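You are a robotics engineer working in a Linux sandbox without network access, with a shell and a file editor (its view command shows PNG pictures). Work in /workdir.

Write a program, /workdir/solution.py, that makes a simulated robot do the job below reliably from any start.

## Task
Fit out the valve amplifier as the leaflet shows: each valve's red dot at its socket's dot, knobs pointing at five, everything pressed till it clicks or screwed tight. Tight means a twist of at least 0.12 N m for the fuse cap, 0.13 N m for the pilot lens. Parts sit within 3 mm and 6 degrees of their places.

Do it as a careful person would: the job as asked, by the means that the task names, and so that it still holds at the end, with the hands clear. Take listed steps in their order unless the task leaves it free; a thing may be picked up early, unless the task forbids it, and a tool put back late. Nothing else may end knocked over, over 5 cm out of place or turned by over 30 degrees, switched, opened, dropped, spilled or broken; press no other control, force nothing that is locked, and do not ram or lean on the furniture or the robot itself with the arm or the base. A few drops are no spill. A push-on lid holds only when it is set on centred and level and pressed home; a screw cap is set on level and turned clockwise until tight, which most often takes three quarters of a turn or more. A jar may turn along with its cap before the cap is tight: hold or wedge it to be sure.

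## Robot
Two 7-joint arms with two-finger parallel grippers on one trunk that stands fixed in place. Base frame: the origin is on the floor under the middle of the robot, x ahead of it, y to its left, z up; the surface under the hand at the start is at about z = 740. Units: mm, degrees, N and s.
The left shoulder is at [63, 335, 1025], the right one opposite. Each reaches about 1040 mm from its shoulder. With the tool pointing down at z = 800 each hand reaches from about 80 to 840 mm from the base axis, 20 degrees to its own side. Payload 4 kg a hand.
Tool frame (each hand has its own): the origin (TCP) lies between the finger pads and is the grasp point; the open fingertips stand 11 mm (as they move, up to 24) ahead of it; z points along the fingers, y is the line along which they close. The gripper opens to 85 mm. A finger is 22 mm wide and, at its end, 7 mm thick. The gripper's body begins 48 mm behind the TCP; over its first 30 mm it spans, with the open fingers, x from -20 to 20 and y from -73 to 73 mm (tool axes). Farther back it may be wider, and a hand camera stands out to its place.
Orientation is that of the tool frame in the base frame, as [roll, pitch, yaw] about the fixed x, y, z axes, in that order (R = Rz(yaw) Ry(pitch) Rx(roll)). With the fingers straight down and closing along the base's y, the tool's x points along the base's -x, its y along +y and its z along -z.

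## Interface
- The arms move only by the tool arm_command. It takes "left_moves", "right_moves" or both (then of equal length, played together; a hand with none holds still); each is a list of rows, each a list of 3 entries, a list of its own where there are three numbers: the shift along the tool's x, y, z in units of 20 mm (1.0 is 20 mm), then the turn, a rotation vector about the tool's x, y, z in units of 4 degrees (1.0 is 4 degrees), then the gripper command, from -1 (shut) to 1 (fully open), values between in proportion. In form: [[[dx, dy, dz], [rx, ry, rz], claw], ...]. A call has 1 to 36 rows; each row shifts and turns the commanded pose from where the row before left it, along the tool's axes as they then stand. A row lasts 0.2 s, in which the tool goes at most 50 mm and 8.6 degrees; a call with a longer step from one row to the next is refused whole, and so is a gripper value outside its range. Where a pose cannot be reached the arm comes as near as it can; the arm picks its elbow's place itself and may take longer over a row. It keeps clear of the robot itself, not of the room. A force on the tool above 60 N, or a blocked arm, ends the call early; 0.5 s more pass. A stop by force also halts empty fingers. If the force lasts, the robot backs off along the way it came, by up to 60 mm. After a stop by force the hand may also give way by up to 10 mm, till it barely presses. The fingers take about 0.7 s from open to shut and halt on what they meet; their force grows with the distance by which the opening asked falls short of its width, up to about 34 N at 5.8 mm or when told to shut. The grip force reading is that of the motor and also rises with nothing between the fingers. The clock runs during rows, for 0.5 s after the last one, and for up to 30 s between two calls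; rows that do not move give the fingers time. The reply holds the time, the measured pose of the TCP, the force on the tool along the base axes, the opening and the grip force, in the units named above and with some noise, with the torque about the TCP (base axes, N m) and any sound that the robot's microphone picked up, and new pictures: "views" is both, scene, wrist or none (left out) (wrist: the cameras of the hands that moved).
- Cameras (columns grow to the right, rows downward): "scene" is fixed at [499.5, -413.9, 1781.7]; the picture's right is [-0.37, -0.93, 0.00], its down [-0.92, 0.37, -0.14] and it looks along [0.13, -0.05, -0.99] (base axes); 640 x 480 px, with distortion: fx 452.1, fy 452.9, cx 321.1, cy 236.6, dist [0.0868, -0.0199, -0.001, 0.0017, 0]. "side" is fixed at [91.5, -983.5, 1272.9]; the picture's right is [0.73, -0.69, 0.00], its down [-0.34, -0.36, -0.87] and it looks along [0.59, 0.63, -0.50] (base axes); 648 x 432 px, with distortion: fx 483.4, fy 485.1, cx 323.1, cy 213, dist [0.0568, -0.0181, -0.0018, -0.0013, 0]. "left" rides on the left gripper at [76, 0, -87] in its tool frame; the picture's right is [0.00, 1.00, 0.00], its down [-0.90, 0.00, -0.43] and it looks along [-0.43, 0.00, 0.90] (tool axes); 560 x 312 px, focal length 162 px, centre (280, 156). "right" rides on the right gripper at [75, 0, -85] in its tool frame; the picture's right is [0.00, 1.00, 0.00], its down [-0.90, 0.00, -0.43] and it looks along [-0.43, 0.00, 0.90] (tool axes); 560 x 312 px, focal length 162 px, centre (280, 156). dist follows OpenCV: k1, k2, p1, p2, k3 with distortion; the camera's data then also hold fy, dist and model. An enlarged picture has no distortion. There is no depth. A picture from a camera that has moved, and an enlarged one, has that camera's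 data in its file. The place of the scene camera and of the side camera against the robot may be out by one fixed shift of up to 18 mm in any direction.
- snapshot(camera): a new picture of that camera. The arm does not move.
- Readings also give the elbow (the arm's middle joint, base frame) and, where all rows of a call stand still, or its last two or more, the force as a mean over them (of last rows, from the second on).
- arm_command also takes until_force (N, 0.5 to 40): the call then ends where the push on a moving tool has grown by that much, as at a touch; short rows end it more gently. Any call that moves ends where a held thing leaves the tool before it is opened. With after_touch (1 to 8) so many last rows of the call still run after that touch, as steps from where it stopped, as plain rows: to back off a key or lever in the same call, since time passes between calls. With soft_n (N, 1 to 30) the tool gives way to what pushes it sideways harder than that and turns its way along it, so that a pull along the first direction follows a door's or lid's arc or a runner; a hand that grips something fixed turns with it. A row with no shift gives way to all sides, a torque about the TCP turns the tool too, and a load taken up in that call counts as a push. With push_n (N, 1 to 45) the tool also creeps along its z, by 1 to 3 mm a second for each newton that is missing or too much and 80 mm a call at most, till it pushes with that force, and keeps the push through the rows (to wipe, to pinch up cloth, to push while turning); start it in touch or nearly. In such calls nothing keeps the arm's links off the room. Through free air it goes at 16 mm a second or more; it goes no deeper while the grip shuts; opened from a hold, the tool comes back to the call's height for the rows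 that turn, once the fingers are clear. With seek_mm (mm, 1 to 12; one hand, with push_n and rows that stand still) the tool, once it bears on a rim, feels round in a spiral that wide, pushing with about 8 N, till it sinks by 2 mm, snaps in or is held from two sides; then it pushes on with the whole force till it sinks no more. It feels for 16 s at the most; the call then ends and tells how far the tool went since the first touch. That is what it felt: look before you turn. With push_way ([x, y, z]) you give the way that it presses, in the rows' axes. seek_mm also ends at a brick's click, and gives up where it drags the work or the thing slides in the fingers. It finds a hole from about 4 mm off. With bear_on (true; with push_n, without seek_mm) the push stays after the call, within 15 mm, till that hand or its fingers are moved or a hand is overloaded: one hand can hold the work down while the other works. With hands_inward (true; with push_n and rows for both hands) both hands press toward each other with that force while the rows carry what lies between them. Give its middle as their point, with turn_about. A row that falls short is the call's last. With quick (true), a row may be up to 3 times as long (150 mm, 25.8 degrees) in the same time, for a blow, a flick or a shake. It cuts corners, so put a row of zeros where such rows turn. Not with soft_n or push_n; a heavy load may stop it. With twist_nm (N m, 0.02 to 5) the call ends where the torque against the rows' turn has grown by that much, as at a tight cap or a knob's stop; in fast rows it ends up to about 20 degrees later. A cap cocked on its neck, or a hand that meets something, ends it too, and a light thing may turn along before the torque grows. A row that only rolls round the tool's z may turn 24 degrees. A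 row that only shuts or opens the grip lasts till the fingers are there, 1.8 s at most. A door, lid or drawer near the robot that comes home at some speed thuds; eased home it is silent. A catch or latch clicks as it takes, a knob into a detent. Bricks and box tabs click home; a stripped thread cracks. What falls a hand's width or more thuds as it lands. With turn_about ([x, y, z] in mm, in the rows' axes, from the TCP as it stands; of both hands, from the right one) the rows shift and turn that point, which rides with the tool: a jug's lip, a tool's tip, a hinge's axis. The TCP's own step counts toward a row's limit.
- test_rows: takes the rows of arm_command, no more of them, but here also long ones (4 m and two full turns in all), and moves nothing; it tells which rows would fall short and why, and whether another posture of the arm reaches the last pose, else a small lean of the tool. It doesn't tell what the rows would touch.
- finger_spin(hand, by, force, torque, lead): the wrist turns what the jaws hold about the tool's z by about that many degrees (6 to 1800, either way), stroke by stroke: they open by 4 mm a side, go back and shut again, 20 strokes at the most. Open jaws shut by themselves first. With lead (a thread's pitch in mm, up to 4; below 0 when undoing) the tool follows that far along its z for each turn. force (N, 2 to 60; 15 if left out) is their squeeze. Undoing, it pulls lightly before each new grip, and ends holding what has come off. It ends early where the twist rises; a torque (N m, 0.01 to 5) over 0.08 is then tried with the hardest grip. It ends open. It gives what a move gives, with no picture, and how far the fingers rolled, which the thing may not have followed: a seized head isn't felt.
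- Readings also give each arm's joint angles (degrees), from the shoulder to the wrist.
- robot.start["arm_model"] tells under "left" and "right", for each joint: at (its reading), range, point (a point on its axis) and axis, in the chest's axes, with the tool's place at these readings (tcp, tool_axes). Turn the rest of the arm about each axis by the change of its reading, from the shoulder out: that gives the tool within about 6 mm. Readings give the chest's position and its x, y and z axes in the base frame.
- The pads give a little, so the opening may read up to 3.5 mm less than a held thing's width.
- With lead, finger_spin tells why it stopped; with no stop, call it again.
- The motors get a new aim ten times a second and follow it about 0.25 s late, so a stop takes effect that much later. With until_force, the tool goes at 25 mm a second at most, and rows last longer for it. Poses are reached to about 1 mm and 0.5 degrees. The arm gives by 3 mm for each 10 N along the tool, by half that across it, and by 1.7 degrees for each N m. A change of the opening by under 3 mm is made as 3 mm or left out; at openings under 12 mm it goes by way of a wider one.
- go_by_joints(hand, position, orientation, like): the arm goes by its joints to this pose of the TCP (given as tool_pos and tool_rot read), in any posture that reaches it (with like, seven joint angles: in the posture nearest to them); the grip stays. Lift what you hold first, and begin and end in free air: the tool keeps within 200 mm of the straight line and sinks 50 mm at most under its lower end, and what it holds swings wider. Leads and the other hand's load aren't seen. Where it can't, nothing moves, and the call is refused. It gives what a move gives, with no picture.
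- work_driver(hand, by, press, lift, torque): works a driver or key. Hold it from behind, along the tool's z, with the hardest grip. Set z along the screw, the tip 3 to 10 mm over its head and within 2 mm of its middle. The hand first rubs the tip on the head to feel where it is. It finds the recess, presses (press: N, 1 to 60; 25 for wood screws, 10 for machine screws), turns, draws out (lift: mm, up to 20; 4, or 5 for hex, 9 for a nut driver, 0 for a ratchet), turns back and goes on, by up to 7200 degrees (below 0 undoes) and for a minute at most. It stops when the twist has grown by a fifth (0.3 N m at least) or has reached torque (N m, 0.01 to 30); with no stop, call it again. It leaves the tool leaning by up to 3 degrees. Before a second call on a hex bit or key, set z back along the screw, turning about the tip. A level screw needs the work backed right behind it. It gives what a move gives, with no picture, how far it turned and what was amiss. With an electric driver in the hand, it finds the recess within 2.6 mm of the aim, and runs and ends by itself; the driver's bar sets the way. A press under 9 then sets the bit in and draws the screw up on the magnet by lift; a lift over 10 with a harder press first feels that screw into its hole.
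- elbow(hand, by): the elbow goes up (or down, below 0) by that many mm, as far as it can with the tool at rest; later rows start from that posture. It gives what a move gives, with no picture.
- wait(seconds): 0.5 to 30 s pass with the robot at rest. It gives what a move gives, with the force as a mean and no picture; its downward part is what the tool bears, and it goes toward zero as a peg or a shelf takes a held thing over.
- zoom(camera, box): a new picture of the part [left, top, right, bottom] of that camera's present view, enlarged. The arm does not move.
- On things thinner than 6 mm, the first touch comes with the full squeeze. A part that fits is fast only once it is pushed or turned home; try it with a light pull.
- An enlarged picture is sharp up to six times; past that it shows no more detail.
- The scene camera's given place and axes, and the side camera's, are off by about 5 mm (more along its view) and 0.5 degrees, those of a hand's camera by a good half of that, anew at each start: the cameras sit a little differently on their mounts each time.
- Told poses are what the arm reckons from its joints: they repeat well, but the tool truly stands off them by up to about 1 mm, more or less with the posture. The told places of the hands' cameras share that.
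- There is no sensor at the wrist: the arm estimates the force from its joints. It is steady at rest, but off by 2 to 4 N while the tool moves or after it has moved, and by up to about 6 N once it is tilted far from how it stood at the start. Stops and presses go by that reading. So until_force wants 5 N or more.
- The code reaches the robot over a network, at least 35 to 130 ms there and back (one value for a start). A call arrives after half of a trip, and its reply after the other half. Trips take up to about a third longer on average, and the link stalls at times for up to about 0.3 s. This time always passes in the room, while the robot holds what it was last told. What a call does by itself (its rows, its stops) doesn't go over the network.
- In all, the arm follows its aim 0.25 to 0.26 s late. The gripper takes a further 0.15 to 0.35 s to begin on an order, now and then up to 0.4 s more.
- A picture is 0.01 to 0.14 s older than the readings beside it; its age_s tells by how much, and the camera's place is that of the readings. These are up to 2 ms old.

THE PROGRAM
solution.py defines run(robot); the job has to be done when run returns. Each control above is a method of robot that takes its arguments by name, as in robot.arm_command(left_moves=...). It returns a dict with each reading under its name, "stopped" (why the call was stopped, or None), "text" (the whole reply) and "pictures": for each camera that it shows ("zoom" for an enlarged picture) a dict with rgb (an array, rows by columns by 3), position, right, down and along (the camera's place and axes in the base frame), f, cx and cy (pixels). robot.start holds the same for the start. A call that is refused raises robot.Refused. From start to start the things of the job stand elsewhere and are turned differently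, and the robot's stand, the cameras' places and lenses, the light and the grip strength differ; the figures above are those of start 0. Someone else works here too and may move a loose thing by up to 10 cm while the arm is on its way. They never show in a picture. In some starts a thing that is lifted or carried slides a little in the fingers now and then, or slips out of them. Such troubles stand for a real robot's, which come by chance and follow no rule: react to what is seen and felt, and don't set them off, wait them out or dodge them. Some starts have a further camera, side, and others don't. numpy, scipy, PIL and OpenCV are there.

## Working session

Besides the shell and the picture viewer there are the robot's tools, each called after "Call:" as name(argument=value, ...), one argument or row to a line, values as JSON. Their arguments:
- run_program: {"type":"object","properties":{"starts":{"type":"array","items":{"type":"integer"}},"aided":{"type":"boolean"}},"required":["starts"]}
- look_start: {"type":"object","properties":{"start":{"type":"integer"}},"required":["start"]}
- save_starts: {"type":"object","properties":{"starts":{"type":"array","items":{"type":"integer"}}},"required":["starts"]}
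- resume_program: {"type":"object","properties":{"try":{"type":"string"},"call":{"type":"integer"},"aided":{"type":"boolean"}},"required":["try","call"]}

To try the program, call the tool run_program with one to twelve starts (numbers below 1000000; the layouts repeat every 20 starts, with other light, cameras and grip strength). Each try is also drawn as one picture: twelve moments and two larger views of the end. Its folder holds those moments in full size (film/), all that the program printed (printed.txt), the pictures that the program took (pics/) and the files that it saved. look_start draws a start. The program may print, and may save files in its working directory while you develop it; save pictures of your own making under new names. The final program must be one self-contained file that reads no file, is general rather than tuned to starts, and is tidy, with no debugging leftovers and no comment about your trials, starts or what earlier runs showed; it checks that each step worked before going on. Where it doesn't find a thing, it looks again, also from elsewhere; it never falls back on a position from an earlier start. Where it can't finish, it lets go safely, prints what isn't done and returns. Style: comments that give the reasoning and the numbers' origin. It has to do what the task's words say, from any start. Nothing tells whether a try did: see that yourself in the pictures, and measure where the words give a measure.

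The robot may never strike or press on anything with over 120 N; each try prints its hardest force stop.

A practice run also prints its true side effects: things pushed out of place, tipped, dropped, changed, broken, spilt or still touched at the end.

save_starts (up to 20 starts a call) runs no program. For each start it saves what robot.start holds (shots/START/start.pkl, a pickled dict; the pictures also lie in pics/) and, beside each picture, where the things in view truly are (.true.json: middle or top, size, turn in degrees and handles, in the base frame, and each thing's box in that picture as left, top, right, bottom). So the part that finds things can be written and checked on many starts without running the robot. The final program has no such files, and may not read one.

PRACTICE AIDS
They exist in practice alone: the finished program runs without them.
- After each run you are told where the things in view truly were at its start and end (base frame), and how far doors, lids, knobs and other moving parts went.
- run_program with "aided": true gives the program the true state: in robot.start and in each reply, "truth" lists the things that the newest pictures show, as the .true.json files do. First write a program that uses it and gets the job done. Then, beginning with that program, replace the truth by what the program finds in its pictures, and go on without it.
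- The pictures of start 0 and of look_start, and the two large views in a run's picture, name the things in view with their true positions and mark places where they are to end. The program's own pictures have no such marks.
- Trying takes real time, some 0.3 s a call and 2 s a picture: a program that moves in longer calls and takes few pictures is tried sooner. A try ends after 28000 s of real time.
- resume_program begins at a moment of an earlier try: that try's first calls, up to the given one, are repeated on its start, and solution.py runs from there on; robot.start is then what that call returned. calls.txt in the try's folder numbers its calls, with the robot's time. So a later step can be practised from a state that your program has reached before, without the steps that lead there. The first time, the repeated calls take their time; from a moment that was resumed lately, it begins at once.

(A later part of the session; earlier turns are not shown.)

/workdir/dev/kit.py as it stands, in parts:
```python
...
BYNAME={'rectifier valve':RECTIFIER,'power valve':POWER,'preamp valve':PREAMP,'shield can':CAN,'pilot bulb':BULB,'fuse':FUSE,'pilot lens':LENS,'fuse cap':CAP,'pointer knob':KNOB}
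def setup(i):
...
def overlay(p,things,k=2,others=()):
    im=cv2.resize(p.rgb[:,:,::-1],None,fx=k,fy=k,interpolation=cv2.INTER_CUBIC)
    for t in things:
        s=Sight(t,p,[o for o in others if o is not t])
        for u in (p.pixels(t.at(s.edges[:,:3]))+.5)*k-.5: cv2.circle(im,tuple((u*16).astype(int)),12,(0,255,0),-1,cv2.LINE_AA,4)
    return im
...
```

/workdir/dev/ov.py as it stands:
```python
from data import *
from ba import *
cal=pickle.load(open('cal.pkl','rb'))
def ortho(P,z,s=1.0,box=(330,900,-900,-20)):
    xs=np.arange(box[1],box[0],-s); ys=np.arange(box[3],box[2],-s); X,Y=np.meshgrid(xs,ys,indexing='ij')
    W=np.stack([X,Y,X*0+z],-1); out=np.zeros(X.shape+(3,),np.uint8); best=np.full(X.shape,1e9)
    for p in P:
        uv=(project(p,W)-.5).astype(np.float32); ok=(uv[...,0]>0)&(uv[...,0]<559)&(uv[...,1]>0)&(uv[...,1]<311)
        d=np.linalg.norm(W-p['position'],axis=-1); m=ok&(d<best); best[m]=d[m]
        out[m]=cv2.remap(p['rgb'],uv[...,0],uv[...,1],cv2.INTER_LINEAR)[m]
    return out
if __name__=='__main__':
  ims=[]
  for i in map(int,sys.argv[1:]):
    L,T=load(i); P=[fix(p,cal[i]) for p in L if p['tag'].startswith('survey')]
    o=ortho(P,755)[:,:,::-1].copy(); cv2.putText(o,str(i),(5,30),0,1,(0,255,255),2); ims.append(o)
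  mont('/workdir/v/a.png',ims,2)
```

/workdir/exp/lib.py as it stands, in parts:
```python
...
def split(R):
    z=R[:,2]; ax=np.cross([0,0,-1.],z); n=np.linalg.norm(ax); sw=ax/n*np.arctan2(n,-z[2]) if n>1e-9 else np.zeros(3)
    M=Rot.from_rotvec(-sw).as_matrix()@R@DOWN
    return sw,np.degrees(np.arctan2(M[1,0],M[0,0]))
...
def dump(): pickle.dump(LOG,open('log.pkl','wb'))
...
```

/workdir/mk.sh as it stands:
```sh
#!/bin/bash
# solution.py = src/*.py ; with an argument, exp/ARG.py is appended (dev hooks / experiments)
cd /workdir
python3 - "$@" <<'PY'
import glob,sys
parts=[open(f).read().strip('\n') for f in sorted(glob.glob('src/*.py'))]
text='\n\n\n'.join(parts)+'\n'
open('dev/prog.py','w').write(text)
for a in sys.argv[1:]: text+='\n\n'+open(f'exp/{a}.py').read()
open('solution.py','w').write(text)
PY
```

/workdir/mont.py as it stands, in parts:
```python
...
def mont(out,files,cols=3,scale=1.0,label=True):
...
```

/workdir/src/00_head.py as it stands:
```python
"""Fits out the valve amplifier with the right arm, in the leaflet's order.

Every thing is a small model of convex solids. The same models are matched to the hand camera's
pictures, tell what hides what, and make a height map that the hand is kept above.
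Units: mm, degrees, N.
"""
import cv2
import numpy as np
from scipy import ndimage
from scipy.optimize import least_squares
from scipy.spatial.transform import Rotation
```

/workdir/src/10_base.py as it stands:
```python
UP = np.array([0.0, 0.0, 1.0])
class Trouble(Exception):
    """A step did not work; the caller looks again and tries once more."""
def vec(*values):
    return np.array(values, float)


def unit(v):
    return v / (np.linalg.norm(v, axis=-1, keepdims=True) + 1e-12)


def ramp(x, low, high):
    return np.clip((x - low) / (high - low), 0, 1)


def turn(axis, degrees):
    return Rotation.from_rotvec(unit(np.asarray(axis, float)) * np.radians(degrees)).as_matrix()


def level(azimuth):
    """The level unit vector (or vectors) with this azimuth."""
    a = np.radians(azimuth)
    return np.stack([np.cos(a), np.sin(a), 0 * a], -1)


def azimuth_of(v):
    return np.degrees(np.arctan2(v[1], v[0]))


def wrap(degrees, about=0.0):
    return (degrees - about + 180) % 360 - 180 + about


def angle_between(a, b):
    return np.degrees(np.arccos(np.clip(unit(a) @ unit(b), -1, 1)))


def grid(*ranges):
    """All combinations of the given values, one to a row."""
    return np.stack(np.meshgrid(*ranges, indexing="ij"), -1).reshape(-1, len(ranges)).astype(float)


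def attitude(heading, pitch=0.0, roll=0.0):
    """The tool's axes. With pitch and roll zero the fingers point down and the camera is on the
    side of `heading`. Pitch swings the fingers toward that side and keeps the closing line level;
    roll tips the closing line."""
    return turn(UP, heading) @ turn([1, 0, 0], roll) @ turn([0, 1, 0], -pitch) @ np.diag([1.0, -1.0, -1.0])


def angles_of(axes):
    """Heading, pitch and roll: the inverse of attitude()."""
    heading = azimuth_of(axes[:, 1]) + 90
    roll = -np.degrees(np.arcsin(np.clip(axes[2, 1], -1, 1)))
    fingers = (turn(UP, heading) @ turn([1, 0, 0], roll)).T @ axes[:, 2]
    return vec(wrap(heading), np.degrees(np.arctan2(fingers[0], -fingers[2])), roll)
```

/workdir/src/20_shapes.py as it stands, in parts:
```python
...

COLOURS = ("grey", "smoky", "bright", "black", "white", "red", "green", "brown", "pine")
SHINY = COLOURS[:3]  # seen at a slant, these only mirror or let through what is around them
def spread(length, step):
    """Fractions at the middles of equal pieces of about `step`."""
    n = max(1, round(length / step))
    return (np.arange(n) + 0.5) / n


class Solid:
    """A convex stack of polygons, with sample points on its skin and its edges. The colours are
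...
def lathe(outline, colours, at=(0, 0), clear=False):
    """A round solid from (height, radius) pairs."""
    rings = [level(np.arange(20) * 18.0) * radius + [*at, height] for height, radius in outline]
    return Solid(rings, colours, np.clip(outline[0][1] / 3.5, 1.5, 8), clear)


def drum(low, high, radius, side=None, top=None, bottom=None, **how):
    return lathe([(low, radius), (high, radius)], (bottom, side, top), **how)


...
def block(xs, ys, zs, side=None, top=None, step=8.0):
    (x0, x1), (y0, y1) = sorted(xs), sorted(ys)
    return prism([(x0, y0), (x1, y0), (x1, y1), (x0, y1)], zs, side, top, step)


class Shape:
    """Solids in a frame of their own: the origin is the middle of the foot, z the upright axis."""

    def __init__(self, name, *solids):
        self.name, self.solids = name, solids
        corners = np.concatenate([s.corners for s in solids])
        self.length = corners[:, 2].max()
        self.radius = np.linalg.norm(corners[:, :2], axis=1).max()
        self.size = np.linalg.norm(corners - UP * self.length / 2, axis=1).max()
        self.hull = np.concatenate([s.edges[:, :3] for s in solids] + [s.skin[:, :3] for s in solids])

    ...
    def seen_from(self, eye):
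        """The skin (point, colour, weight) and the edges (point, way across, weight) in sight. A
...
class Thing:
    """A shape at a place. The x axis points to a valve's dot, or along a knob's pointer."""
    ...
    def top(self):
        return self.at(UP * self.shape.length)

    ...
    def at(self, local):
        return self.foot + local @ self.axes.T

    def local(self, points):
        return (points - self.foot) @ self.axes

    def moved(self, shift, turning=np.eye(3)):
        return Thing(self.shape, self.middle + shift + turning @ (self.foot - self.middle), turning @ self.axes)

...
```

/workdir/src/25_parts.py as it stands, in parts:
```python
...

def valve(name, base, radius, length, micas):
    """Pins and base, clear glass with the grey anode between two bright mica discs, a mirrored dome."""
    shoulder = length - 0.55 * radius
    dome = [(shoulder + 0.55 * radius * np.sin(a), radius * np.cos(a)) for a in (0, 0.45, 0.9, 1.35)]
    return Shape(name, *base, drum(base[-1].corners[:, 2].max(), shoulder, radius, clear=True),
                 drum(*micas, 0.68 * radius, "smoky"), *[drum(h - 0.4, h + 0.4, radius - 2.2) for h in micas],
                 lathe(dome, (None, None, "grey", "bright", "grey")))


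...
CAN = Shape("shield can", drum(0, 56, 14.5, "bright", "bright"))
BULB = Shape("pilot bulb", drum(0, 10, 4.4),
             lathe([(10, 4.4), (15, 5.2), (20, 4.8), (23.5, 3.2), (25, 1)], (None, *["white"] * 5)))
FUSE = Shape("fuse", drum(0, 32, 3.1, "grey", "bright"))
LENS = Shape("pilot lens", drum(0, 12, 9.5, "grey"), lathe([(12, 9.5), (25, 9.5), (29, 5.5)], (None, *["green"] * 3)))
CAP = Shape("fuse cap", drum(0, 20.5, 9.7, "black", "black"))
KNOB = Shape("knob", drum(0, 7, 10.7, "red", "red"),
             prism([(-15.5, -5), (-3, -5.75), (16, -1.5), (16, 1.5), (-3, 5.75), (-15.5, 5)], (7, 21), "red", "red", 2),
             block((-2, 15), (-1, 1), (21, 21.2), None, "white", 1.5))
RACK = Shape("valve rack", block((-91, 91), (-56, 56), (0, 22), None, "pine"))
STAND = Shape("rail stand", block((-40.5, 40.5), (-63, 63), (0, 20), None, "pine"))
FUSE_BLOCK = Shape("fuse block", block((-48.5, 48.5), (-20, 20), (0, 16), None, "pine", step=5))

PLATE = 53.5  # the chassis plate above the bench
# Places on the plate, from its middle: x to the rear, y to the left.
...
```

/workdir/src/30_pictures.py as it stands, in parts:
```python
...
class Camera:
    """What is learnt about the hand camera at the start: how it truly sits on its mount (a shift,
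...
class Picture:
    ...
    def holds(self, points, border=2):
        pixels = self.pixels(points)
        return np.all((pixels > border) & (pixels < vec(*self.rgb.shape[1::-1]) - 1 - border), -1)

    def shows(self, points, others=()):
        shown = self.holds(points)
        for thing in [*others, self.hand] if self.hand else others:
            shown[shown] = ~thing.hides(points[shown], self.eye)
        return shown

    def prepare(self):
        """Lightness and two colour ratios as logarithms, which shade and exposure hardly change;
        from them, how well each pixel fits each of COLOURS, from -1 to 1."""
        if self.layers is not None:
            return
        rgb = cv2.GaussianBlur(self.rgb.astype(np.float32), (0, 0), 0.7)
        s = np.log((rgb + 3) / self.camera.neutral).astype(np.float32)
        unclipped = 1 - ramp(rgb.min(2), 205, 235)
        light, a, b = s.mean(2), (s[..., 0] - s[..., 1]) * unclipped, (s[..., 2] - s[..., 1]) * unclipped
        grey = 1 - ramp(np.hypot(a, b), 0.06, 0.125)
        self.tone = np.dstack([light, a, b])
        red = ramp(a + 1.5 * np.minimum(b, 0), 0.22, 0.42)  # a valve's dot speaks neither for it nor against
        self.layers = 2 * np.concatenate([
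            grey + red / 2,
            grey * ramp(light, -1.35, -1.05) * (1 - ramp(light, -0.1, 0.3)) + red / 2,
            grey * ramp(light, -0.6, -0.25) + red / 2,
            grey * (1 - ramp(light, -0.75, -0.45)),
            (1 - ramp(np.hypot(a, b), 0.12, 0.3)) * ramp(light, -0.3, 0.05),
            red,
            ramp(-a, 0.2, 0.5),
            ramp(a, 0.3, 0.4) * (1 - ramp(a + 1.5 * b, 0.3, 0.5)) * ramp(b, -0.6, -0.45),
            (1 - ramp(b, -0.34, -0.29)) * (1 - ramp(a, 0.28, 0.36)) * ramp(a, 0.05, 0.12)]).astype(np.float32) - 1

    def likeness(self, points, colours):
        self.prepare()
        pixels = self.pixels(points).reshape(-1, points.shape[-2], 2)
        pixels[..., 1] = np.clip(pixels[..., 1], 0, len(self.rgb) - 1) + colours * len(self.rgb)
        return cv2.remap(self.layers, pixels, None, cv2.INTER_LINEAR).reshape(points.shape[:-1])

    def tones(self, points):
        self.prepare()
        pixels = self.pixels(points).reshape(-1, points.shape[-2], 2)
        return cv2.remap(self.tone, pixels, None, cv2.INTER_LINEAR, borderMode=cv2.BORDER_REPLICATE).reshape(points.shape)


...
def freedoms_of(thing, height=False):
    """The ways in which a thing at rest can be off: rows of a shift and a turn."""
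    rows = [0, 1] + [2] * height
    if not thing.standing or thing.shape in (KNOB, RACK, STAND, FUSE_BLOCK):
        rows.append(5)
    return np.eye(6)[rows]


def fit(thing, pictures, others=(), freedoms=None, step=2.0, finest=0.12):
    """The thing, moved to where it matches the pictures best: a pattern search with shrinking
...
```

```bash
cd /workdir; python3 - <<'EOF'
s=open('src/20_shapes.py').read()
s=s.replace('''"green", "brown", "pine")''','''"green", "brown", "pine", "gold")''')
s=s.replace('''    def __init__(self, name, *solids):
        self.name, self.solids = name, solids
''','''    def __init__(self, name, *solids, turned=True, droop=0.0, dot=None):
        self.name, self.solids = name, solids
        self.turned = turned  # it looks the same from all round
        self.droop = droop  # lying, its top end is lower by this angle
        self.dot = dot  # radius and height of a valve's red dot on its side
''')
open('src/20_shapes.py','w').write(s)
s=open('src/25_parts.py').read()
a=s.index('def valve'); b=s.index('CAN =')
s=s[:a]+'''def valve(name, base, radius, length, micas, droop, dot):
    """Pins and base, clear glass, gold rods up to the grey anode between two mica discs, a mirrored dome."""
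    start, shoulder = base[-1].corners[:, 2].max(), length - 0.55 * radius
    dome = [(shoulder + 0.55 * radius * np.sin(a), radius * np.cos(a)) for a in (0, 0.45, 0.9, 1.35)]
    return Shape(name, *base, drum(start, shoulder, radius, clear=True), drum(start + 1, micas[0] - 1.5, 2.8, "gold"),
                 drum(*micas, 0.68 * radius, "smoky"), *[drum(h - 0.4, h + 0.4, radius - 2.2) for h in micas],
                 lathe(dome, (None, None, "grey", "bright", "grey")), droop=droop, dot=dot)


RECTIFIER = valve("rectifier valve", [drum(0, 12, 9.5), drum(12, 31, 16.5, "brown")], 14.5, 86, (41.5, 70.5), 3.5, (16.5, 22))
POWER = valve("power valve", [drum(0, 12, 9.5), drum(12, 31, 16.5, "black")], 15.5, 100, (41.5, 83.5), 2, (16.5, 22))
PREAMP = valve("preamp valve", [drum(0, 7, 6.2)], 10.5, 56, (16.8, 44.3), 1, (10.5, 29.5))
'''+s[b:]
s=s.replace('''None, "white", 1.5))''','''None, "white", 1.5), turned=False)''')
s=s.replace('''None, "pine"))''','''None, "pine"), turned=False)''').replace('''None, "pine", step=5))''','''None, "pine", 5), turned=False)''')
s+='''# The ledge behind the chassis and the leaflet on it, in the chassis' frame.
LEDGE = Shape("ledge", block((128, 250), (-700, 700), (-PLATE, 30), step=200), block((145, 250), (-230, 220), (30, 200), step=200))
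'''
s=s.replace('''PLATE = 53.5''','''# A rail hangs from its level bar; its legs are 96 apart. Its x axis lies along the bar.
RAIL = Shape("guard rail", *[drum(0, 128, 4, at=(x, 0)) for x in (-48, 48)],
             Solid([np.c_[[x] * 20, level(np.arange(20) * 18.0)[:, :2] * 4 + [0, 132]] for x in (-42, 42)],
                   (None, "bright", None), 3), *[block((x - 5, x + 5), (-4, 4), (124, 134)) for x in (-47, 47)], turned=False)

PLATE = 53.5''')
open('src/25_parts.py','w').write(s)
s=open('src/30_pictures.py').read()
s=s.replace('''ramp(a, 0.05, 0.12)]).astype(np.float32) - 1''','''ramp(a, 0.05, 0.12),
            ramp(-b, 0.04, 0.14)]).astype(np.float32) - 1''')
s=s.replace('''thing.shape in (KNOB, RACK, STAND, FUSE_BLOCK)''','''not thing.shape.turned''')
s+='''

def with_dot(part, pictures, others=()):
    """The standing valve, turned so that its x axis points to its red dots: one on the dome at two
    thirds of the glass' radius, one on its side. None if neither shows."""
    shape, around = part.shape, level(np.arange(360.0))
    glass = np.linalg.norm(shape.solids[-1].corners[0, :2])
    dots = [(0.66 * glass, shape.length - 0.13 * glass, 0.42, 0.91), (*shape.dot, 1.0, 0.0)]
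    found = np.zeros(3)
    for picture in pictures:
        for radius, height, outward, upward in dots:
            middles = part.at(around * radius + UP * height)
            slant = np.sum((around * outward + UP * upward) @ part.axes.T * unit(picture.eye - middles), 1)
            strips = middles[:, None] + np.linspace(-3, 3, 7)[:, None] * ((UP * outward - around * upward) @ part.axes.T)[:, None]
            red = (picture.likeness(strips, np.full(7, COLOURS.index("red"))).mean(1) + 1) / 2 * picture.shows(middles, others)
            peak = np.argmax(red * (slant > 0.3))
            if red[peak] > 0.5 and slant[peak] > 0.3:
                near = around @ around[peak] > np.cos(5.5 / radius)  # a dot is 7 mm wide
                found += unit(red[near] @ around[near]) * (slant[peak] * radius) ** 2
    if not found.any():
        return None
    return part.moved(0, turn(part.axes[:, 2], azimuth_of(found)))


def open_end_first(can, picture):
    """Whether the end of the lying can that faces the camera is the open one. That is black all
    over; the closed end mirrors the bench round a small hole, and is lighter there than in it."""
    end = UP * can.shape.length * (can.local(picture.eye)[2] > 0)
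    ring = level(np.arange(0, 360.0, 15))
    hole, face = (np.median(picture.tones(can.at(end + ring * radius))[:, 0]) for radius in (2, 9.5))
    return face, hole
'''
open('src/30_pictures.py','w').write(s)
EOF
cat > src/40_bench.py <<'EOF'
# ---------------------------------------------------------------- what stands where

HOLDERS = {RACK: 1, STAND: 1, FUSE_BLOCK: 1}
KIT = {RECTIFIER: 1, POWER: 2, PREAMP: 3, CAN: 3, LENS: 1, KNOB: 3, CAP: 1, BULB: 1, FUSE: 1}
# Holes in the holders: x, y and the height at which a part's foot rests in them.
HOLES = {RACK: [([RECTIFIER, POWER], x, y, 8) for x in (-60, 0, 60) for y in (-28, 28)]
         + [([PREAMP], x, y, 14) for x in (-60, 0, 60) for y in (-28, 28)],
         FUSE_BLOCK: [([FUSE], x, 0, 4) for x in (-30, 30)], STAND: []}
LEAST_SCORE = 0.55  # true matches score 0.7 to 1.6


def upright(shape, foot, yaw=0.0):
    return Thing(shape, foot, turn(UP, yaw))


def lying(shape, under, azimuth):
    """On its side over the point `under`, with its top toward the azimuth."""
    axes = turn(UP, azimuth) @ turn([0, 1, 0], 90 + shape.droop)
    low = (shape.hull - UP * shape.length / 2) @ axes[2]
    return Thing(shape, under - UP * low.min() - axes[:, 2] * shape.length / 2, axes)


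def overlap(one, other):
    """Whether two findings claim the same space."""
    if np.linalg.norm(one.middle - other.middle) > one.shape.size + other.shape.size:
        return False
    if one.shape in HOLDERS or other.shape in HOLDERS:
        holder, thing = (one, other) if one.shape in HOLDERS and one.shape.size > other.shape.size else (other, one)
        inside = np.abs(holder.local(thing.middle))[:2] < holder.shape.hull[:, :2].max(0)
        return inside.all() and thing.foot[2] < holder.foot[2] + 2 or inside.all() and not thing.standing and thing.middle[2] < holder.top[2]
    cores = [t.at(UP * np.linspace(r, t.shape.length - r, 12)[:, None])
             for t in (one, other) for r in [min(t.shape.radius, t.shape.length / 2)]]
    reach = 0.7 * (one.shape.radius + other.shape.radius)
    for picture_plane in (slice(0, 2),):
        return np.linalg.norm((cores[0][:, None] - cores[1])[..., picture_plane], axis=-1).min() < reach


def template(thing, count=40):
    """A few points of the thing as seen from above, and a ring of points just outside it."""
    skin, _ = thing.shape.seen_from(thing.local(thing.middle + 350 * UP))
    total = np.cumsum(skin[:, 4])
    skin = skin[np.searchsorted(total, spread(count, 1) * total[-1])]
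    hull, ways = thing.at(thing.shape.hull), level(np.arange(16) * 22.5)
    middle = thing.at(skin[:, :3]).mean(0)
    outside = middle + ways * (((hull - middle) @ ways.T).max(0) + 3)[:, None]
    return thing.at(skin[:, :3]), skin[:, 3], outside


def guesses(thing, yaws, spots, pictures, count):
    """Copies of the thing, which is given at the origin, on those spots and with those yaws at
    which its colours fit best."""
    inside, colours, outside = template(thing)
    main = np.bincount(colours.astype(int)).argmax()
    core = inside[colours == main]
    eyes = np.array([p.eye for p in pictures])
    slant = np.linalg.norm(spots[:, None, :2] - eyes[:, :2], axis=-1) / (eyes[:, 2] - spots[:, 2:])
    slant[~np.array([p.holds(spots + thing.middle, 12) for p in pictures]).T] = np.inf
    rows = [np.zeros((0, 5))]
    for i, picture in enumerate(pictures):
        mine = spots[(slant.argmin(1) == i) & np.isfinite(slant[:, i])]
        probe = np.r_[[[0, 0, 0]], level(np.arange(6) * 60.0) * min(thing.shape.radius / 2, 8)] + UP * core[:, 2].mean()
        for part in np.array_split(mine, len(mine) // 20000 + 1) if len(mine) else []:
            part = part[picture.likeness(part[:, None] + probe, np.full(7, main)).mean(1) > -0.3]
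            for yaw in yaws if len(part) else []:
                turning = turn(UP, yaw).T
                score = (picture.likeness(part[:, None] + inside @ turning, colours).mean(1)
                         - 0.4 * picture.likeness(part[:, None] + outside @ turning, np.full(len(outside), main)).mean(1))
                rows.append(np.c_[part, 0 * score + yaw, score][score > 0.35])
    rows, found = np.concatenate(rows), []
    while len(rows) and len(found) < count:
        best = rows[rows[:, 4].argmax()]
        turning = turn(UP, best[3])
        found.append(Thing(thing.shape, best[:3] + turning @ thing.foot, turning @ thing.axes))
        apart = np.linalg.norm(rows[:, :2] - best[:2], axis=1) > max(0.8 * thing.shape.radius, 0.3 * thing.shape.length, 6)
        rows = rows[apart | (np.abs(wrap(rows[:, 3] - best[3])) > 150) & (not thing.standing)]
    return found


class Bench:
    """The chassis, the things that are known to be round it, and whatever else is in the way."""

    def __init__(self, chassis):
        self.chassis, self.level = chassis, chassis.foot[2] - PLATE
        self.ledge = Thing(LEDGE, chassis.foot, chassis.axes)
        self.loose, self.fitted = [], []
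        # The maps have cells of 1 mm and take in all that the arm reaches round the chassis.
        self.corner = np.round(chassis.foot[:2] - [500, 620])
        self.clutter = np.zeros((750, 1300), np.uint8)

    def things(self, *but):
        return [t for t in [self.chassis, self.ledge, *self.loose, *self.fitted] if not any(t is b for b in but)]

    def parts(self, shape):
        return [t for t in self.loose if t.shape is shape]

    def missing(self, shape):
        return {**HOLDERS, **KIT}[shape] - sum(t.shape is shape for t in self.loose + self.fitted)

    def replace(self, old, new=None):
        self.loose = [t for t in self.loose if t is not old] + ([new] if new else [])

    def spots(self, step):
        spots = self.chassis.at(np.insert(grid(np.arange(-460, 125, step), np.arange(-560, 520, step)), 2, -PLATE, 1))
        return spots[(np.abs(self.chassis.local(spots)[:, :2]) > (98, 183)).any(1)]

    def refit(self, thing, pictures, step=2.0):
        """Fits the thing to the two pictures that look down on it most steeply."""
        pictures = [p for p in pictures if p.holds(np.array([thing.foot, thing.top]), 8).all()]
        pictures.sort(key=lambda p: angle_between(p.eye - thing.middle, UP))
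        others = [t for t in self.things(thing) if t.shape is not LEDGE and not (t.shape in KIT and overlap(t, thing))]
        return fit(thing, pictures[:2], others, step=step, finest=0.25)

    def candidates(self, shape, pictures):
        count = self.missing(shape) + 2
        if shape in HOLDERS:
            return guesses(upright(shape, 0 * UP), range(0, 180, 10), self.spots(5), pictures, count)
        spots = self.spots(2.5)
        found = guesses(upright(shape, 0 * UP), [0] if shape.turned else range(0, 360, 20), spots, pictures, count)
        if shape.turned:
            found += guesses(lying(shape, 0 * UP, 0), range(0, 360, 15), spots, pictures, 2 * count)
        holes = [holder.at(vec(*place)) + vec(*off, 0) for holder in self.loose if holder.shape in HOLDERS
                 for shapes, *place in HOLES[holder.shape] if shape in shapes for off in grid(*[(-4, -2, 0, 2, 4)] * 2)]
        return found + (guesses(upright(shape, 0 * UP), [0], np.array(holes), pictures, count) if holes else [])

    def search(self, shapes, pictures):
        """Adds the best matches for the missing things. Large ones are believed first, since a
        small part also matches a patch of a large one."""
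        found = [self.refit(t, pictures, 4.0 if shape in HOLDERS else 2.0) for shape in shapes if self.missing(shape) > 0
                 for t in self.candidates(shape, pictures) if not any(overlap(t, o) for o in self.loose)]
        self.last_found = found
        for thing in sorted(found, key=lambda t: -t.score * t.shape.size ** 0.5):
            if thing.score > LEAST_SCORE and self.missing(thing.shape) > 0 and not any(overlap(thing, t) for t in self.loose):
                self.loose.append(thing)
EOF
./mk.sh; cd dev; cat > t4.py <<'EOF'
from kit import *
from ov import ortho
from ba import fix
ims=[]
for i in map(int,sys.argv[1:]):
    P,T,ch=setup(i); S=P[:12]; B=Bench(ch); t0=time.time()
    B.search(HOLDERS,S); H=B.last_found; t1=time.time(); B.search(KIT,S); t2=time.time()
    out=[]; used=set()
    for t in T:
        if t['name'] not in BYNAME: continue
        c=vec(*t['centre']); m=[x for x in B.parts(BYNAME[t['name']]) if np.linalg.norm(x.middle-c)<(10 if 'lens' in t['name'] else 5)]
        if not m: out.append('MISS %s %s t%d'%(t['name'],t['centre'],t['tilt']))
        else:
            used.add(id(m[0]))
            if m[0].score<0.8: out.append('low %s %.2f'%(t['name'],m[0].score))
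    for x in B.loose:
        if id(x) not in used and x.shape not in HOLDERS and not (x.shape is CAP and not any('cap' in t['name'] for t in T) and x.score>1): out.append('EXTRA %s %s %s %.2f'%(x.shape.name,x.middle.round(),x.standing,x.score))
    rest=[f for f in B.last_found+H if not any(overlap(f,t) for t in B.loose) and f.score>0.45]
    print(i,'%.1f %.1f'%(t1-t0,t2-t1),[round(float(x.score),2) for x in B.loose if x.shape in HOLDERS],out,'| unused:',['%s %s %.2f'%(f.shape.name,f.middle[:2].round(),f.score) for f in sorted(rest,key=lambda f:-f.score)[:3]])
    pickle.dump([(x.shape.name,x.foot,x.axes,x.score) for x in B.loose],open(f'/tmp/loose{i}.pkl','wb'))
    if len(sys.argv)<5: ims+=[overlay(p,B.loose,1,B.things()) for p in (S[0],S[1],S[2],S[3],S[8],S[9],S[10],S[11],S[7])]
if ims: mont('../v/a.png',ims,3)
EOF
python3 t4.py 2
```

```text
2 2.1 9.8 [1.64, 0.71] ['MISS pilot bulb [474.0, -681.0, 752.0] t0', 'low power valve 0.75', 'MISS power valve [451.0, -189.0, 756.0] t92', 'MISS preamp valve [562.0, -247.0, 782.0] t0', 'MISS preamp valve [484.0, -283.0, 750.0] t91', 'low pointer knob 0.76', 'MISS pilot lens [np.float64(685.7509612108704), np.float64(-879.0798963756462), np.float64(752.0)] t90', 'EXTRA preamp valve [625.   3. 765.] True 1.38', 'EXTRA preamp valve [ 437. -213.  748.] False 1.23', 'EXTRA fuse [ 766. -158.  740.] False 1.52', 'EXTRA pilot lens [ 693. -874.  747.] False 1.45', 'EXTRA pilot bulb [686.  19. 750.] True 1.64', 'EXTRA fuse cap [ 537. -534.  747.] True 0.94'] | unused: ['pilot bulb [627.  20.] 1.50', 'pilot bulb [ 475. -682.] 1.41', 'pilot bulb [575. -11.] 1.34']
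```

View /workdir/v/a.png

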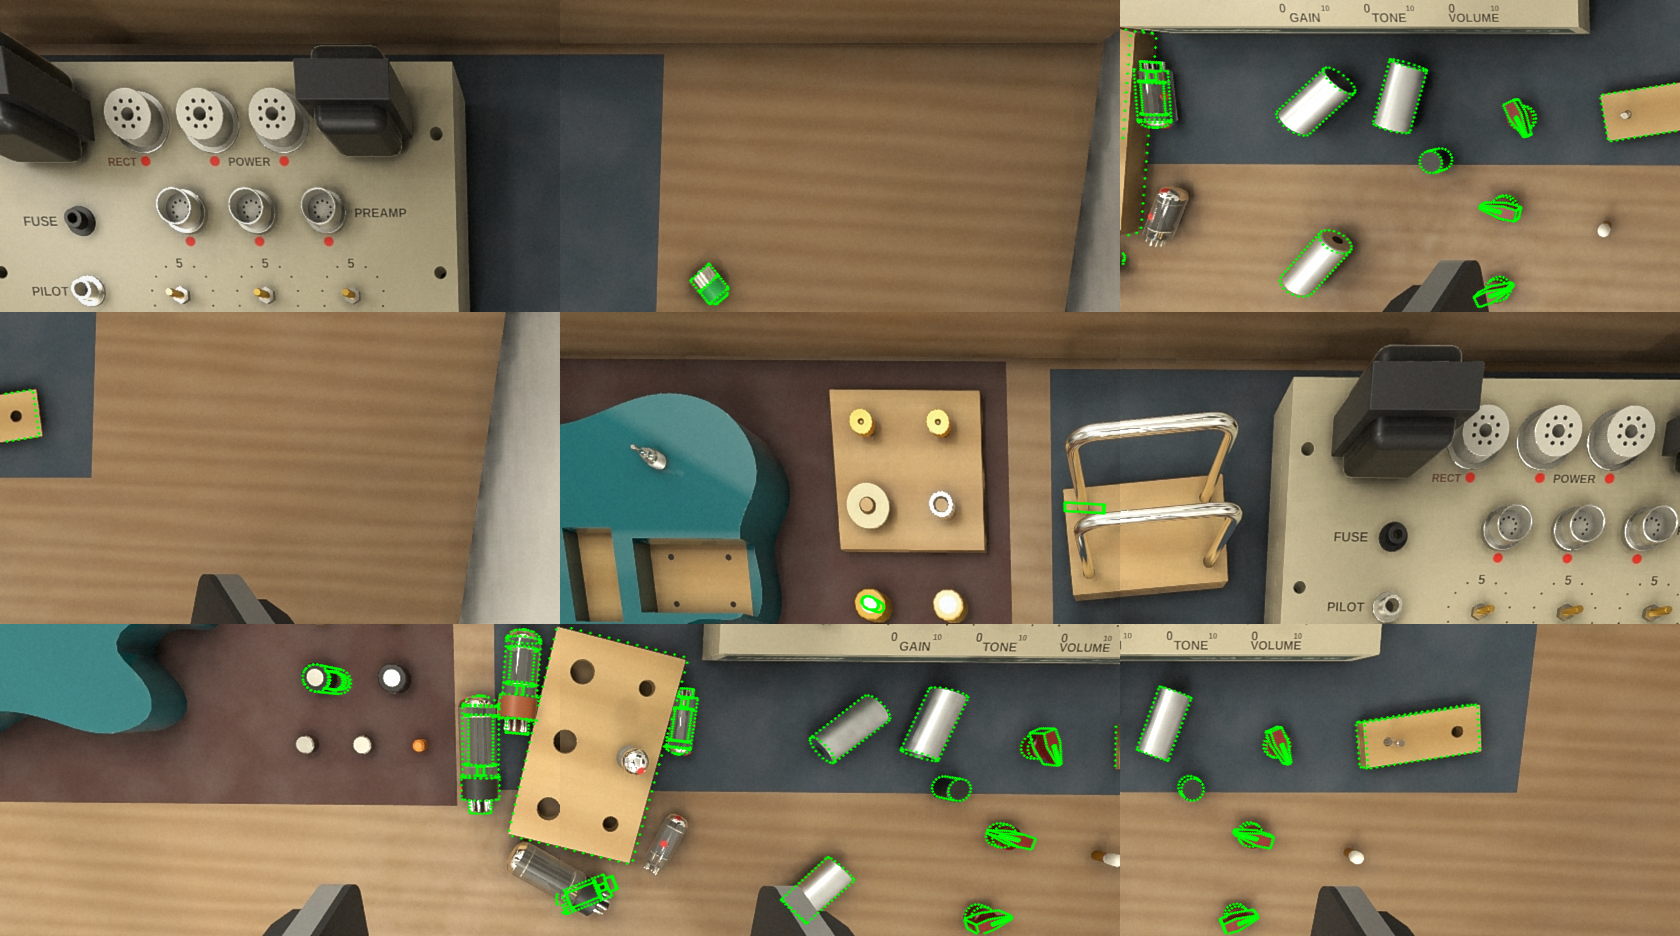

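```bash
cd /workdir; cat > src/50_arm.py <<'EOF'
# ---------------------------------------------------------------- the arm

LENS_IN_TOOL = vec(75, 0, -85)  # the hand camera's place


def fingertip(width):
    """How far the fingertips stand ahead of the TCP: they swing on links 57 mm long."""
    return np.sqrt(57.15 ** 2 - (width / 2 - 5.5) ** 2) - 32.5


@functools.lru_cache(None)
def fingers(width):
    tip, solids = fingertip(width), []
    for side in (-1, 1):
        for half, thickness, back in ((11, 8, (0, 18)), (11, 11, (18, 28)), (12, 14, (28, 38)), (18, 32, (38, 62))):
            solids.append(block((-half, half), (side * width / 2, side * (width / 2 + thickness)),
                                (tip - back[1], tip - back[0]), step=3 if half < 18 else 6))
    return Shape("fingers", *solids)


# The gripper's body, the wrist and the camera, in the tool's frame.
BODY = Shape("hand", block((-20, 20), (-66, 66), (-95, -48)), drum(-360, -78, 47), block((40, 100), (-26, 26), (-115, -72)))


def hand_points(*widths):
    return np.concatenate([BODY.hull[:: 2]] + [fingers(round(w)).hull for w in widths])


class Arm:
    """The right arm. Rows are steps from the pose last asked for, so that pose is kept in `aim`."""

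    def __init__(self, robot):
        self.robot, self.camera = robot, Camera()
        self.read(robot.start)
        self.aim, self.opening = (self.position, self.axes), self.width
        model, chest = robot.start["arm_model"]["right"], np.array(robot.start["chest position"])
        base, shoulder, _, elbow, _, wrist, _ = np.array(model["point"])
        shoulder = vec(*base[:2], shoulder[2])
        self.shoulder = chest + shoulder @ np.array(robot.start["chest axes"])
        self.links = np.linalg.norm([elbow - shoulder, wrist - elbow, model["tcp"] - wrist], axis=1)

    def read(self, reply):
        self.position = np.array(reply["right_tool_pos"], float)
        self.axes = Rotation.from_euler("xyz", reply["right_tool_rot"], degrees=True).as_matrix()
        self.width, self.force = reply["right_width"], np.array(reply["right_force"])
        self.stopped, self.text = reply["stopped"] or "", reply["text"]
        return reply

    def wrist_joints(self, positions, axes):
        """Reach to spare, and about the last three joints' angles with the elbow up."""
        upper, fore, hand = self.links
        fingers_way = axes[..., 2]
        line = positions - hand * fingers_way - self.shoulder
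        distance = np.linalg.norm(line, axis=-1, keepdims=True)
        side = unit(np.cross(UP, line))
        bend = np.arccos(np.clip((distance ** 2 + fore ** 2 - upper ** 2) / (2 * distance * fore), -1, 1))
        forearm = unit(line) * np.cos(bend) + np.cross(side, unit(line)) * np.sin(bend)
        hinge = unit(np.cross(forearm, fingers_way))

        def angle(a, b, about):
            return np.degrees(np.arctan2(np.sum(np.cross(a, b) * about, -1), np.sum(a * b, -1)))

        spare = np.minimum(upper + fore - distance[..., 0], distance[..., 0] - 270)
        return spare, angle(side, hinge, -forearm), angle(forearm, fingers_way, hinge), angle(hinge, -axes[..., 1], -fingers_way)

    def reaches(self, positions, axes, slack=1.0):
        """The limits are 175, 117 and 175 degrees; the arm picks its elbow itself, hence the margins."""
        spare, q5, q6, q7 = self.wrist_joints(positions, axes)
        return (spare > 5 * slack) & (np.abs(q5) < 130) & (q6 > 15) & (q6 < 116 - 4 * slack) & (np.abs(q7) < 170 - 15 * slack)

    def send(self, rows, **options):
        claw = float(np.clip(self.opening / 42.5 - 1, -1, 1))
        self.read(self.robot.arm_command(right_moves=[[*row, claw] for row in rows], views="none", **options))
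        if self.stopped or "push_n" in options:
            self.aim = self.position, self.axes

    def rest(self, rows=1, **options):
        self.send([[[0, 0, 0], [0, 0, 0]]] * rows, **options)

    def follow(self, poses, step=40.0, **options):
        """Goes through the poses in straight lines. Returns False if a stop ended that early."""
        rows, (position, axes) = [], self.aim
        for goal, goal_axes in poses:
            turning = Rotation.from_matrix(axes.T @ goal_axes).as_rotvec()
            n = int(max(np.linalg.norm(goal - position) / step, np.degrees(np.linalg.norm(turning)) / 8.4)) + 1
            for _ in range(n):
                rows.append([(axes.T @ (goal - position) / n / 20).tolist(), (np.degrees(turning) / n / 4).tolist()])
                axes = axes @ Rotation.from_rotvec(turning / n).as_matrix()
            position = goal
        for first in range(0, len(rows), 36):
            self.send(rows[first:first + 36], **options)
            if self.stopped:
                return False
        # The joints stick by up to 0.7 mm either way, so a reading corrects the aim only in part.
        error = Rotation.from_matrix(self.axes @ axes.T).as_rotvec()
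        share = 0.3 if np.linalg.norm(self.position - position) < 4 and np.linalg.norm(error) < 0.04 else 1.0
        self.aim = position + share * (self.position - position), Rotation.from_rotvec(share * error).as_matrix() @ axes
        return True

    def go(self, position, axes=None, step=40.0, **options):
        """A short straight move that has to arrive."""
        if not self.follow([(position, self.aim[1] if axes is None else axes)], step, **options):
            raise Trouble(self.stopped)

    def feel(self, position, force=6.0):
        """Creeps toward the position; tells whether it touched something on the way."""
        return not self.follow([(position, self.aim[1])], 2.0, until_force=force)

    def press(self, force, rows=10, **options):
        """Pushes straight down, giving way sideways so that the part finds its own line."""
        self.rest(rows, push_n=force, push_way=(self.axes.T @ -UP).tolist(), **options)

    def grip(self, opening):
        self.opening = opening
        self.rest()

    def picture(self, point=None, across=170.0):
        """An enlarged picture, `across` mm high at the point, taken once the arm has settled."""
        eye = self.position + self.axes @ LENS_IN_TOOL
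        x, y, z = self.axes.T @ (point - eye)
        along, down = 0.9 * z - 0.43 * x, -0.9 * x - 0.43 * z  # the camera's axes in the tool's frame
        half = vec(280, 156) * np.clip(162 * across / max(along, 1) / 312, 1 / 6, 1)
        middle = np.clip(vec(280, 156) + 162 * vec(y, down) / max(along, 1), half, vec(560, 312) - half)
        for _ in range(4):
            before = self.position + self.axes @ LENS_IN_TOOL, self.axes
            reply = self.read(self.robot.zoom(camera="right", box=[*(middle - half).tolist(), *(middle + half).tolist()]))
            if (np.linalg.norm(self.position + self.axes @ LENS_IN_TOOL - before[0]) < 0.3
                    and Rotation.from_matrix(self.axes @ before[1].T).magnitude() < 0.003):
                break
            self.rest(2)
        return Picture(reply["pictures"]["zoom"], self.camera, Thing(fingers(round(self.width)), self.position, self.axes))
EOF
sed -i 's/^import cv2/import functools\n\nimport cv2/' src/00_head.py
cat > exp/e13.py <<'EOF'
import pickle
np.set_printoptions(precision=2,suppress=True,linewidth=200)
def say(*a): print(*a,file=open('log.txt','a'))
def run(robot):
    s=robot.start; R=Rotation.from_euler('xyz',s['left_tool_rot'],degrees=True).as_matrix()
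    robot.arm_command(left_moves=[[list(map(float,R.T@(vec(380,480,1080)-s['left_tool_pos'])/16/20)),[0,0,0],1]]*16,views='none')
    a=Arm(robot); LOG=[]; TR={}
    zoom=robot.zoom
    class Rb:
        def __getattr__(s,n): return getattr(robot,n)
        def zoom(s,**k):
            r=zoom(**k); s.last=r; say('  zoom',r['clock'],r['right_tool_pos'],r['right_tool_rot'],r['pictures']['zoom'].get('age_s')); return r
    a.robot=Rb()
    def to(eye,h,p):
        R=attitude(h,p); P=eye-R@LENS_IN_TOOL; A0=angles_of(a.aim[1]); az=azimuth_of(a.position-a.shoulder); A0[0]=wrap(A0[0],az-10); A1=vec(h,p,0)
        n=int(max(np.linalg.norm(P-a.aim[0])/40,np.abs(A1-A0).max()/7))+1
        a.follow([(a.aim[0]+(P-a.aim[0])*t,attitude(*(A0+(A1-A0)*t))) for t in np.arange(1,n+1)/n],45)
        r=a.robot.snapshot(camera='scene') if 0 else None
        say('at',a.position,a.position-P,angles_of(a.axes),a.stopped,np.array(a.wrist_joints(a.position,a.axes)),[l for l in a.text.split('\n') if 'right_joint' in l])
    def shot(pt,ac,tag):
        p=a.picture(pt,ac); r=a.robot.last
        LOG.append(dict(r['pictures']['zoom'],tag=tag,tp=a.position,tR=a.axes,w=a.width))
        for t in r.get('truth') or []: TR[(t['name'],tuple(np.round(np.array(t['centre'])/8)))]=t
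    for x,y in [(450,-830),(450,-600),(450,-370),(450,-140),(720,-140),(720,-370),(720,-600),(720,-830)]:
        e=vec(x,y,1100); to(e,azimuth_of(e-a.shoulder)*(x>500 and y<-700),22); shot(vec(x,y,750),360,'survey')
    D=vec(742,-500,793.5)
    for h,p,e in [(0,25,(0,0,240)),(70,20,(0,20,240)),(-100,20,(0,-20,240)),(0,35,(-25,0,165)),(0,50,(-110,0,210))]:
        to(D+e,h,p); shot(D,150,'cal')
    LOG.append(list(TR.values())); pickle.dump(LOG,open('log.pkl','wb'))
EOF
./mk.sh e13
```

```text
(no output)
```

Call:
run_program(
  starts=[140],
  aided=true,
)

```text
start 140: the program crashed; ended at 13 s after 3 calls; force stops 0; side effects: none; picture: runs/017_start140/film.png
truly, at the start (base frame, mm): glass fuse middle [659.0, -757.0, 760.0], turned -75.0 degrees; pilot bulb middle [451.0, -706.0, 752.0], turned -8.0 degrees; guard rail middle [805.0, -179.0, 814.0], turned 0.0 degrees; guard rail middle [853.0, -180.0, 814.0], turned 0.0 degrees; rectifier valve middle [717.0, -192.0, 791.0], turned -65.0 degrees; power valve middle [657.0, -192.0, 798.0], turned -130.0 degrees; power valve middle [488.0, -140.0, 756.0], turned 52.0 degrees; preamp valve middle [716.0, -248.0, 782.0], turned -120.0 degrees; shield can middle [535.0, -373.0, 754.0], turned -19.0 degrees; preamp valve middle [656.0, -248.0, 782.0], turned -45.0 degrees; shield can middle [504.0, -288.0, 754.0], turned 133.0 degrees; preamp valve middle [522.0, -233.0, 750.0], turned 163.0 degrees; shield can middle [559.0, -447.0, 754.0], turned 109.0 degrees; pointer knob middle [519.0, -527.0, 750.0], turned 77.0 degrees; pointer knob middle [586.0, -546.0, 750.0], turned 44.0 degrees; pointer knob middle [466.0, -533.0, 750.0], turned -35.0 degrees
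truly, at the end (base frame, mm): glass fuse middle [659.0, -757.0, 760.0], turned -75.0 degrees; pilot bulb middle [451.0, -706.0, 752.0], turned -8.0 degrees; guard rail middle [805.0, -179.0, 814.0], turned 0.0 degrees; guard rail middle [853.0, -180.0, 814.0], turned 0.0 degrees; rectifier valve middle [717.0, -192.0, 791.0], turned -65.0 degrees; power valve middle [657.0, -192.0, 798.0], turned -130.0 degrees; power valve middle [488.0, -140.0, 756.0], turned 52.0 degrees; preamp valve middle [716.0, -248.0, 782.0], turned -120.0 degrees; shield can middle [535.0, -373.0, 754.0], turned -19.0 degrees; preamp valve middle [656.0, -248.0, 782.0], turned -45.0 degrees; shield can middle [504.0, -288.0, 754.0], turned 133.0 degrees; preamp valve middle [522.0, -233.0, 750.0], turned 163.0 degrees; shield can middle [559.0, -447.0, 754.0], turned 109.0 degrees; pointer knob middle [519.0, -527.0, 750.0], turned 77.0 degrees; pointer knob middle [586.0, -546.0, 750.0], turned 44.0 degrees; pointer knob middle [466.0, -533.0, 750.0], turned -35.0 degrees
Traceback (most recent call last):
  File "solution.py", line 743, in run
    e=vec(x,y,1100); to(e,azimuth_of(e-a.shoulder)*(x>500 and y<-700),22); shot(vec(x,y,750),360,'survey')
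                                                                           ~~~~^^^^^^^^^^^^^^^^^^^^^^^^^^^
  File "solution.py", line 739, in shot
    p=a.picture(pt,ac); r=a.robot.last
  File "solution.py", line 711, in picture
    reply = self.read(self.robot.zoom(camera="right", box=[*(middle - half).tolist(), *(middle + half).tolist()]))
                      ~~~~~~~~~~~~~~~^^^^^^^^^^^^^^^^^^^^^^^^^^^^^^^^^^^^^^^^^^^^^^^^^^^^^^^^^^^^^^^^^^^^^^^^^^^^
  File "solution.py", line 730, in zoom
    r=zoom(**k); s.last=r; say('  zoom',r['clock'],r['right_tool_pos'],r['right_tool_rot'],r['pictures']['zoom'].get('age_s')); return r
                                        ~^^^^^^^^^
KeyError: 'clock'
```

```bash
cd /workdir; python3 - <<'EOF'
s=open('src/50_arm.py').read()
s=s.replace('''LENS_IN_TOOL = vec(75, 0, -85)  # the hand camera's place


''','''
''')
s=s.replace('''        model, chest =''','''        self.first = Picture(robot.start["pictures"]["right"], self.camera)
        self.eye, self.eye_axes = (self.first.eye - self.position) @ self.axes, self.axes.T @ self.first.axes
        model, chest =''')
a=s.index('        eye = self.position + self.axes @ LENS_IN_TOOL')
s=s[:a]+'''        seen = ((point - self.position) @ self.axes - self.eye) @ self.eye_axes
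        scale, whole = self.first.f / max(seen[2], 1), vec(*self.first.rgb.shape[1::-1])
        half = whole / 2 * np.clip(across * scale / whole[1], 1 / 6, 1)
        middle = np.clip(self.first.centre + scale * seen[:2], half, whole - half)
        for _ in range(4):
            reply = self.robot.zoom(camera="right", box=[*(middle - half).tolist(), *(middle + half).tolist()])
            picture = Picture(reply["pictures"]["zoom"], self.camera, Thing(fingers(round(self.width)), self.position, self.axes))
            if np.linalg.norm(picture.told_eye - self.position - self.axes @ self.eye) < 0.4:
                break
            self.rest(2)
        return picture
'''
open('src/50_arm.py','w').write(s)
s=open('exp/e13.py').read()
s=s.replace("say('  zoom',r['clock'],r['right_tool_pos'],r['right_tool_rot'],r['pictures']['zoom'].get('age_s'))","say('  zoom',np.array(r['pictures']['zoom']['position'])-a.position-a.axes@a.eye,r['pictures']['zoom'].get('age_s'))").replace('LENS_IN_TOOL','a.eye')
open('exp/e13.py','w').write(s)
EOF
./mk.sh e13; wc -l src/*
```

```text
   13 src/00_head.py
   59 src/10_base.py
  153 src/20_shapes.py
   48 src/25_parts.py
  167 src/30_pictures.py
  133 src/40_bench.py
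  129 src/50_arm.py
  702 total
```

Call:
run_program(
  starts=[140],
)

```text
start 140: the program ran to its end; ended at 90 s after 104 calls; force stops 0; side effects: none; picture: runs/018_start140/film.png
truly, at the start (base frame, mm): glass fuse middle [659.0, -757.0, 760.0], turned -75.0 degrees; pilot bulb middle [451.0, -706.0, 752.0], turned -8.0 degrees; guard rail middle [805.0, -179.0, 814.0], turned 0.0 degrees; guard rail middle [853.0, -180.0, 814.0], turned 0.0 degrees; rectifier valve middle [717.0, -192.0, 791.0], turned -65.0 degrees; power valve middle [657.0, -192.0, 798.0], turned -130.0 degrees; power valve middle [488.0, -140.0, 756.0], turned 52.0 degrees; preamp valve middle [716.0, -248.0, 782.0], turned -120.0 degrees; shield can middle [535.0, -373.0, 754.0], turned -19.0 degrees; preamp valve middle [656.0, -248.0, 782.0], turned -45.0 degrees; shield can middle [504.0, -288.0, 754.0], turned 133.0 degrees; preamp valve middle [522.0, -233.0, 750.0], turned 163.0 degrees; shield can middle [559.0, -447.0, 754.0], turned 109.0 degrees; pointer knob middle [519.0, -527.0, 750.0], turned 77.0 degrees; pointer knob middle [586.0, -546.0, 750.0], turned 44.0 degrees; pointer knob middle [466.0, -533.0, 750.0], turned -35.0 degrees
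truly, at the end (base frame, mm): glass fuse middle [659.0, -757.0, 760.0], turned -75.0 degrees; pilot bulb middle [451.0, -706.0, 752.0], turned -8.0 degrees; guard rail middle [805.0, -179.0, 814.0], turned 0.0 degrees; guard rail middle [853.0, -180.0, 814.0], turned 0.0 degrees; rectifier valve middle [717.0, -192.0, 791.0], turned -65.0 degrees; power valve middle [657.0, -192.0, 798.0], turned -130.0 degrees; power valve middle [488.0, -140.0, 756.0], turned 52.0 degrees; preamp valve middle [716.0, -248.0, 782.0], turned -120.0 degrees; shield can middle [535.0, -373.0, 754.0], turned -19.0 degrees; preamp valve middle [656.0, -248.0, 782.0], turned -45.0 degrees; shield can middle [504.0, -288.0, 754.0], turned 133.0 degrees; preamp valve middle [522.0, -233.0, 750.0], turned 163.0 degrees; shield can middle [559.0, -447.0, 754.0], turned 109.0 degrees; pointer knob middle [519.0, -527.0, 750.0], turned 77.0 degrees; pointer knob middle [586.0, -546.0, 750.0], turned 44.0 degrees; pointer knob middle [466.0, -533.0, 750.0], turned -35.0 degrees
```

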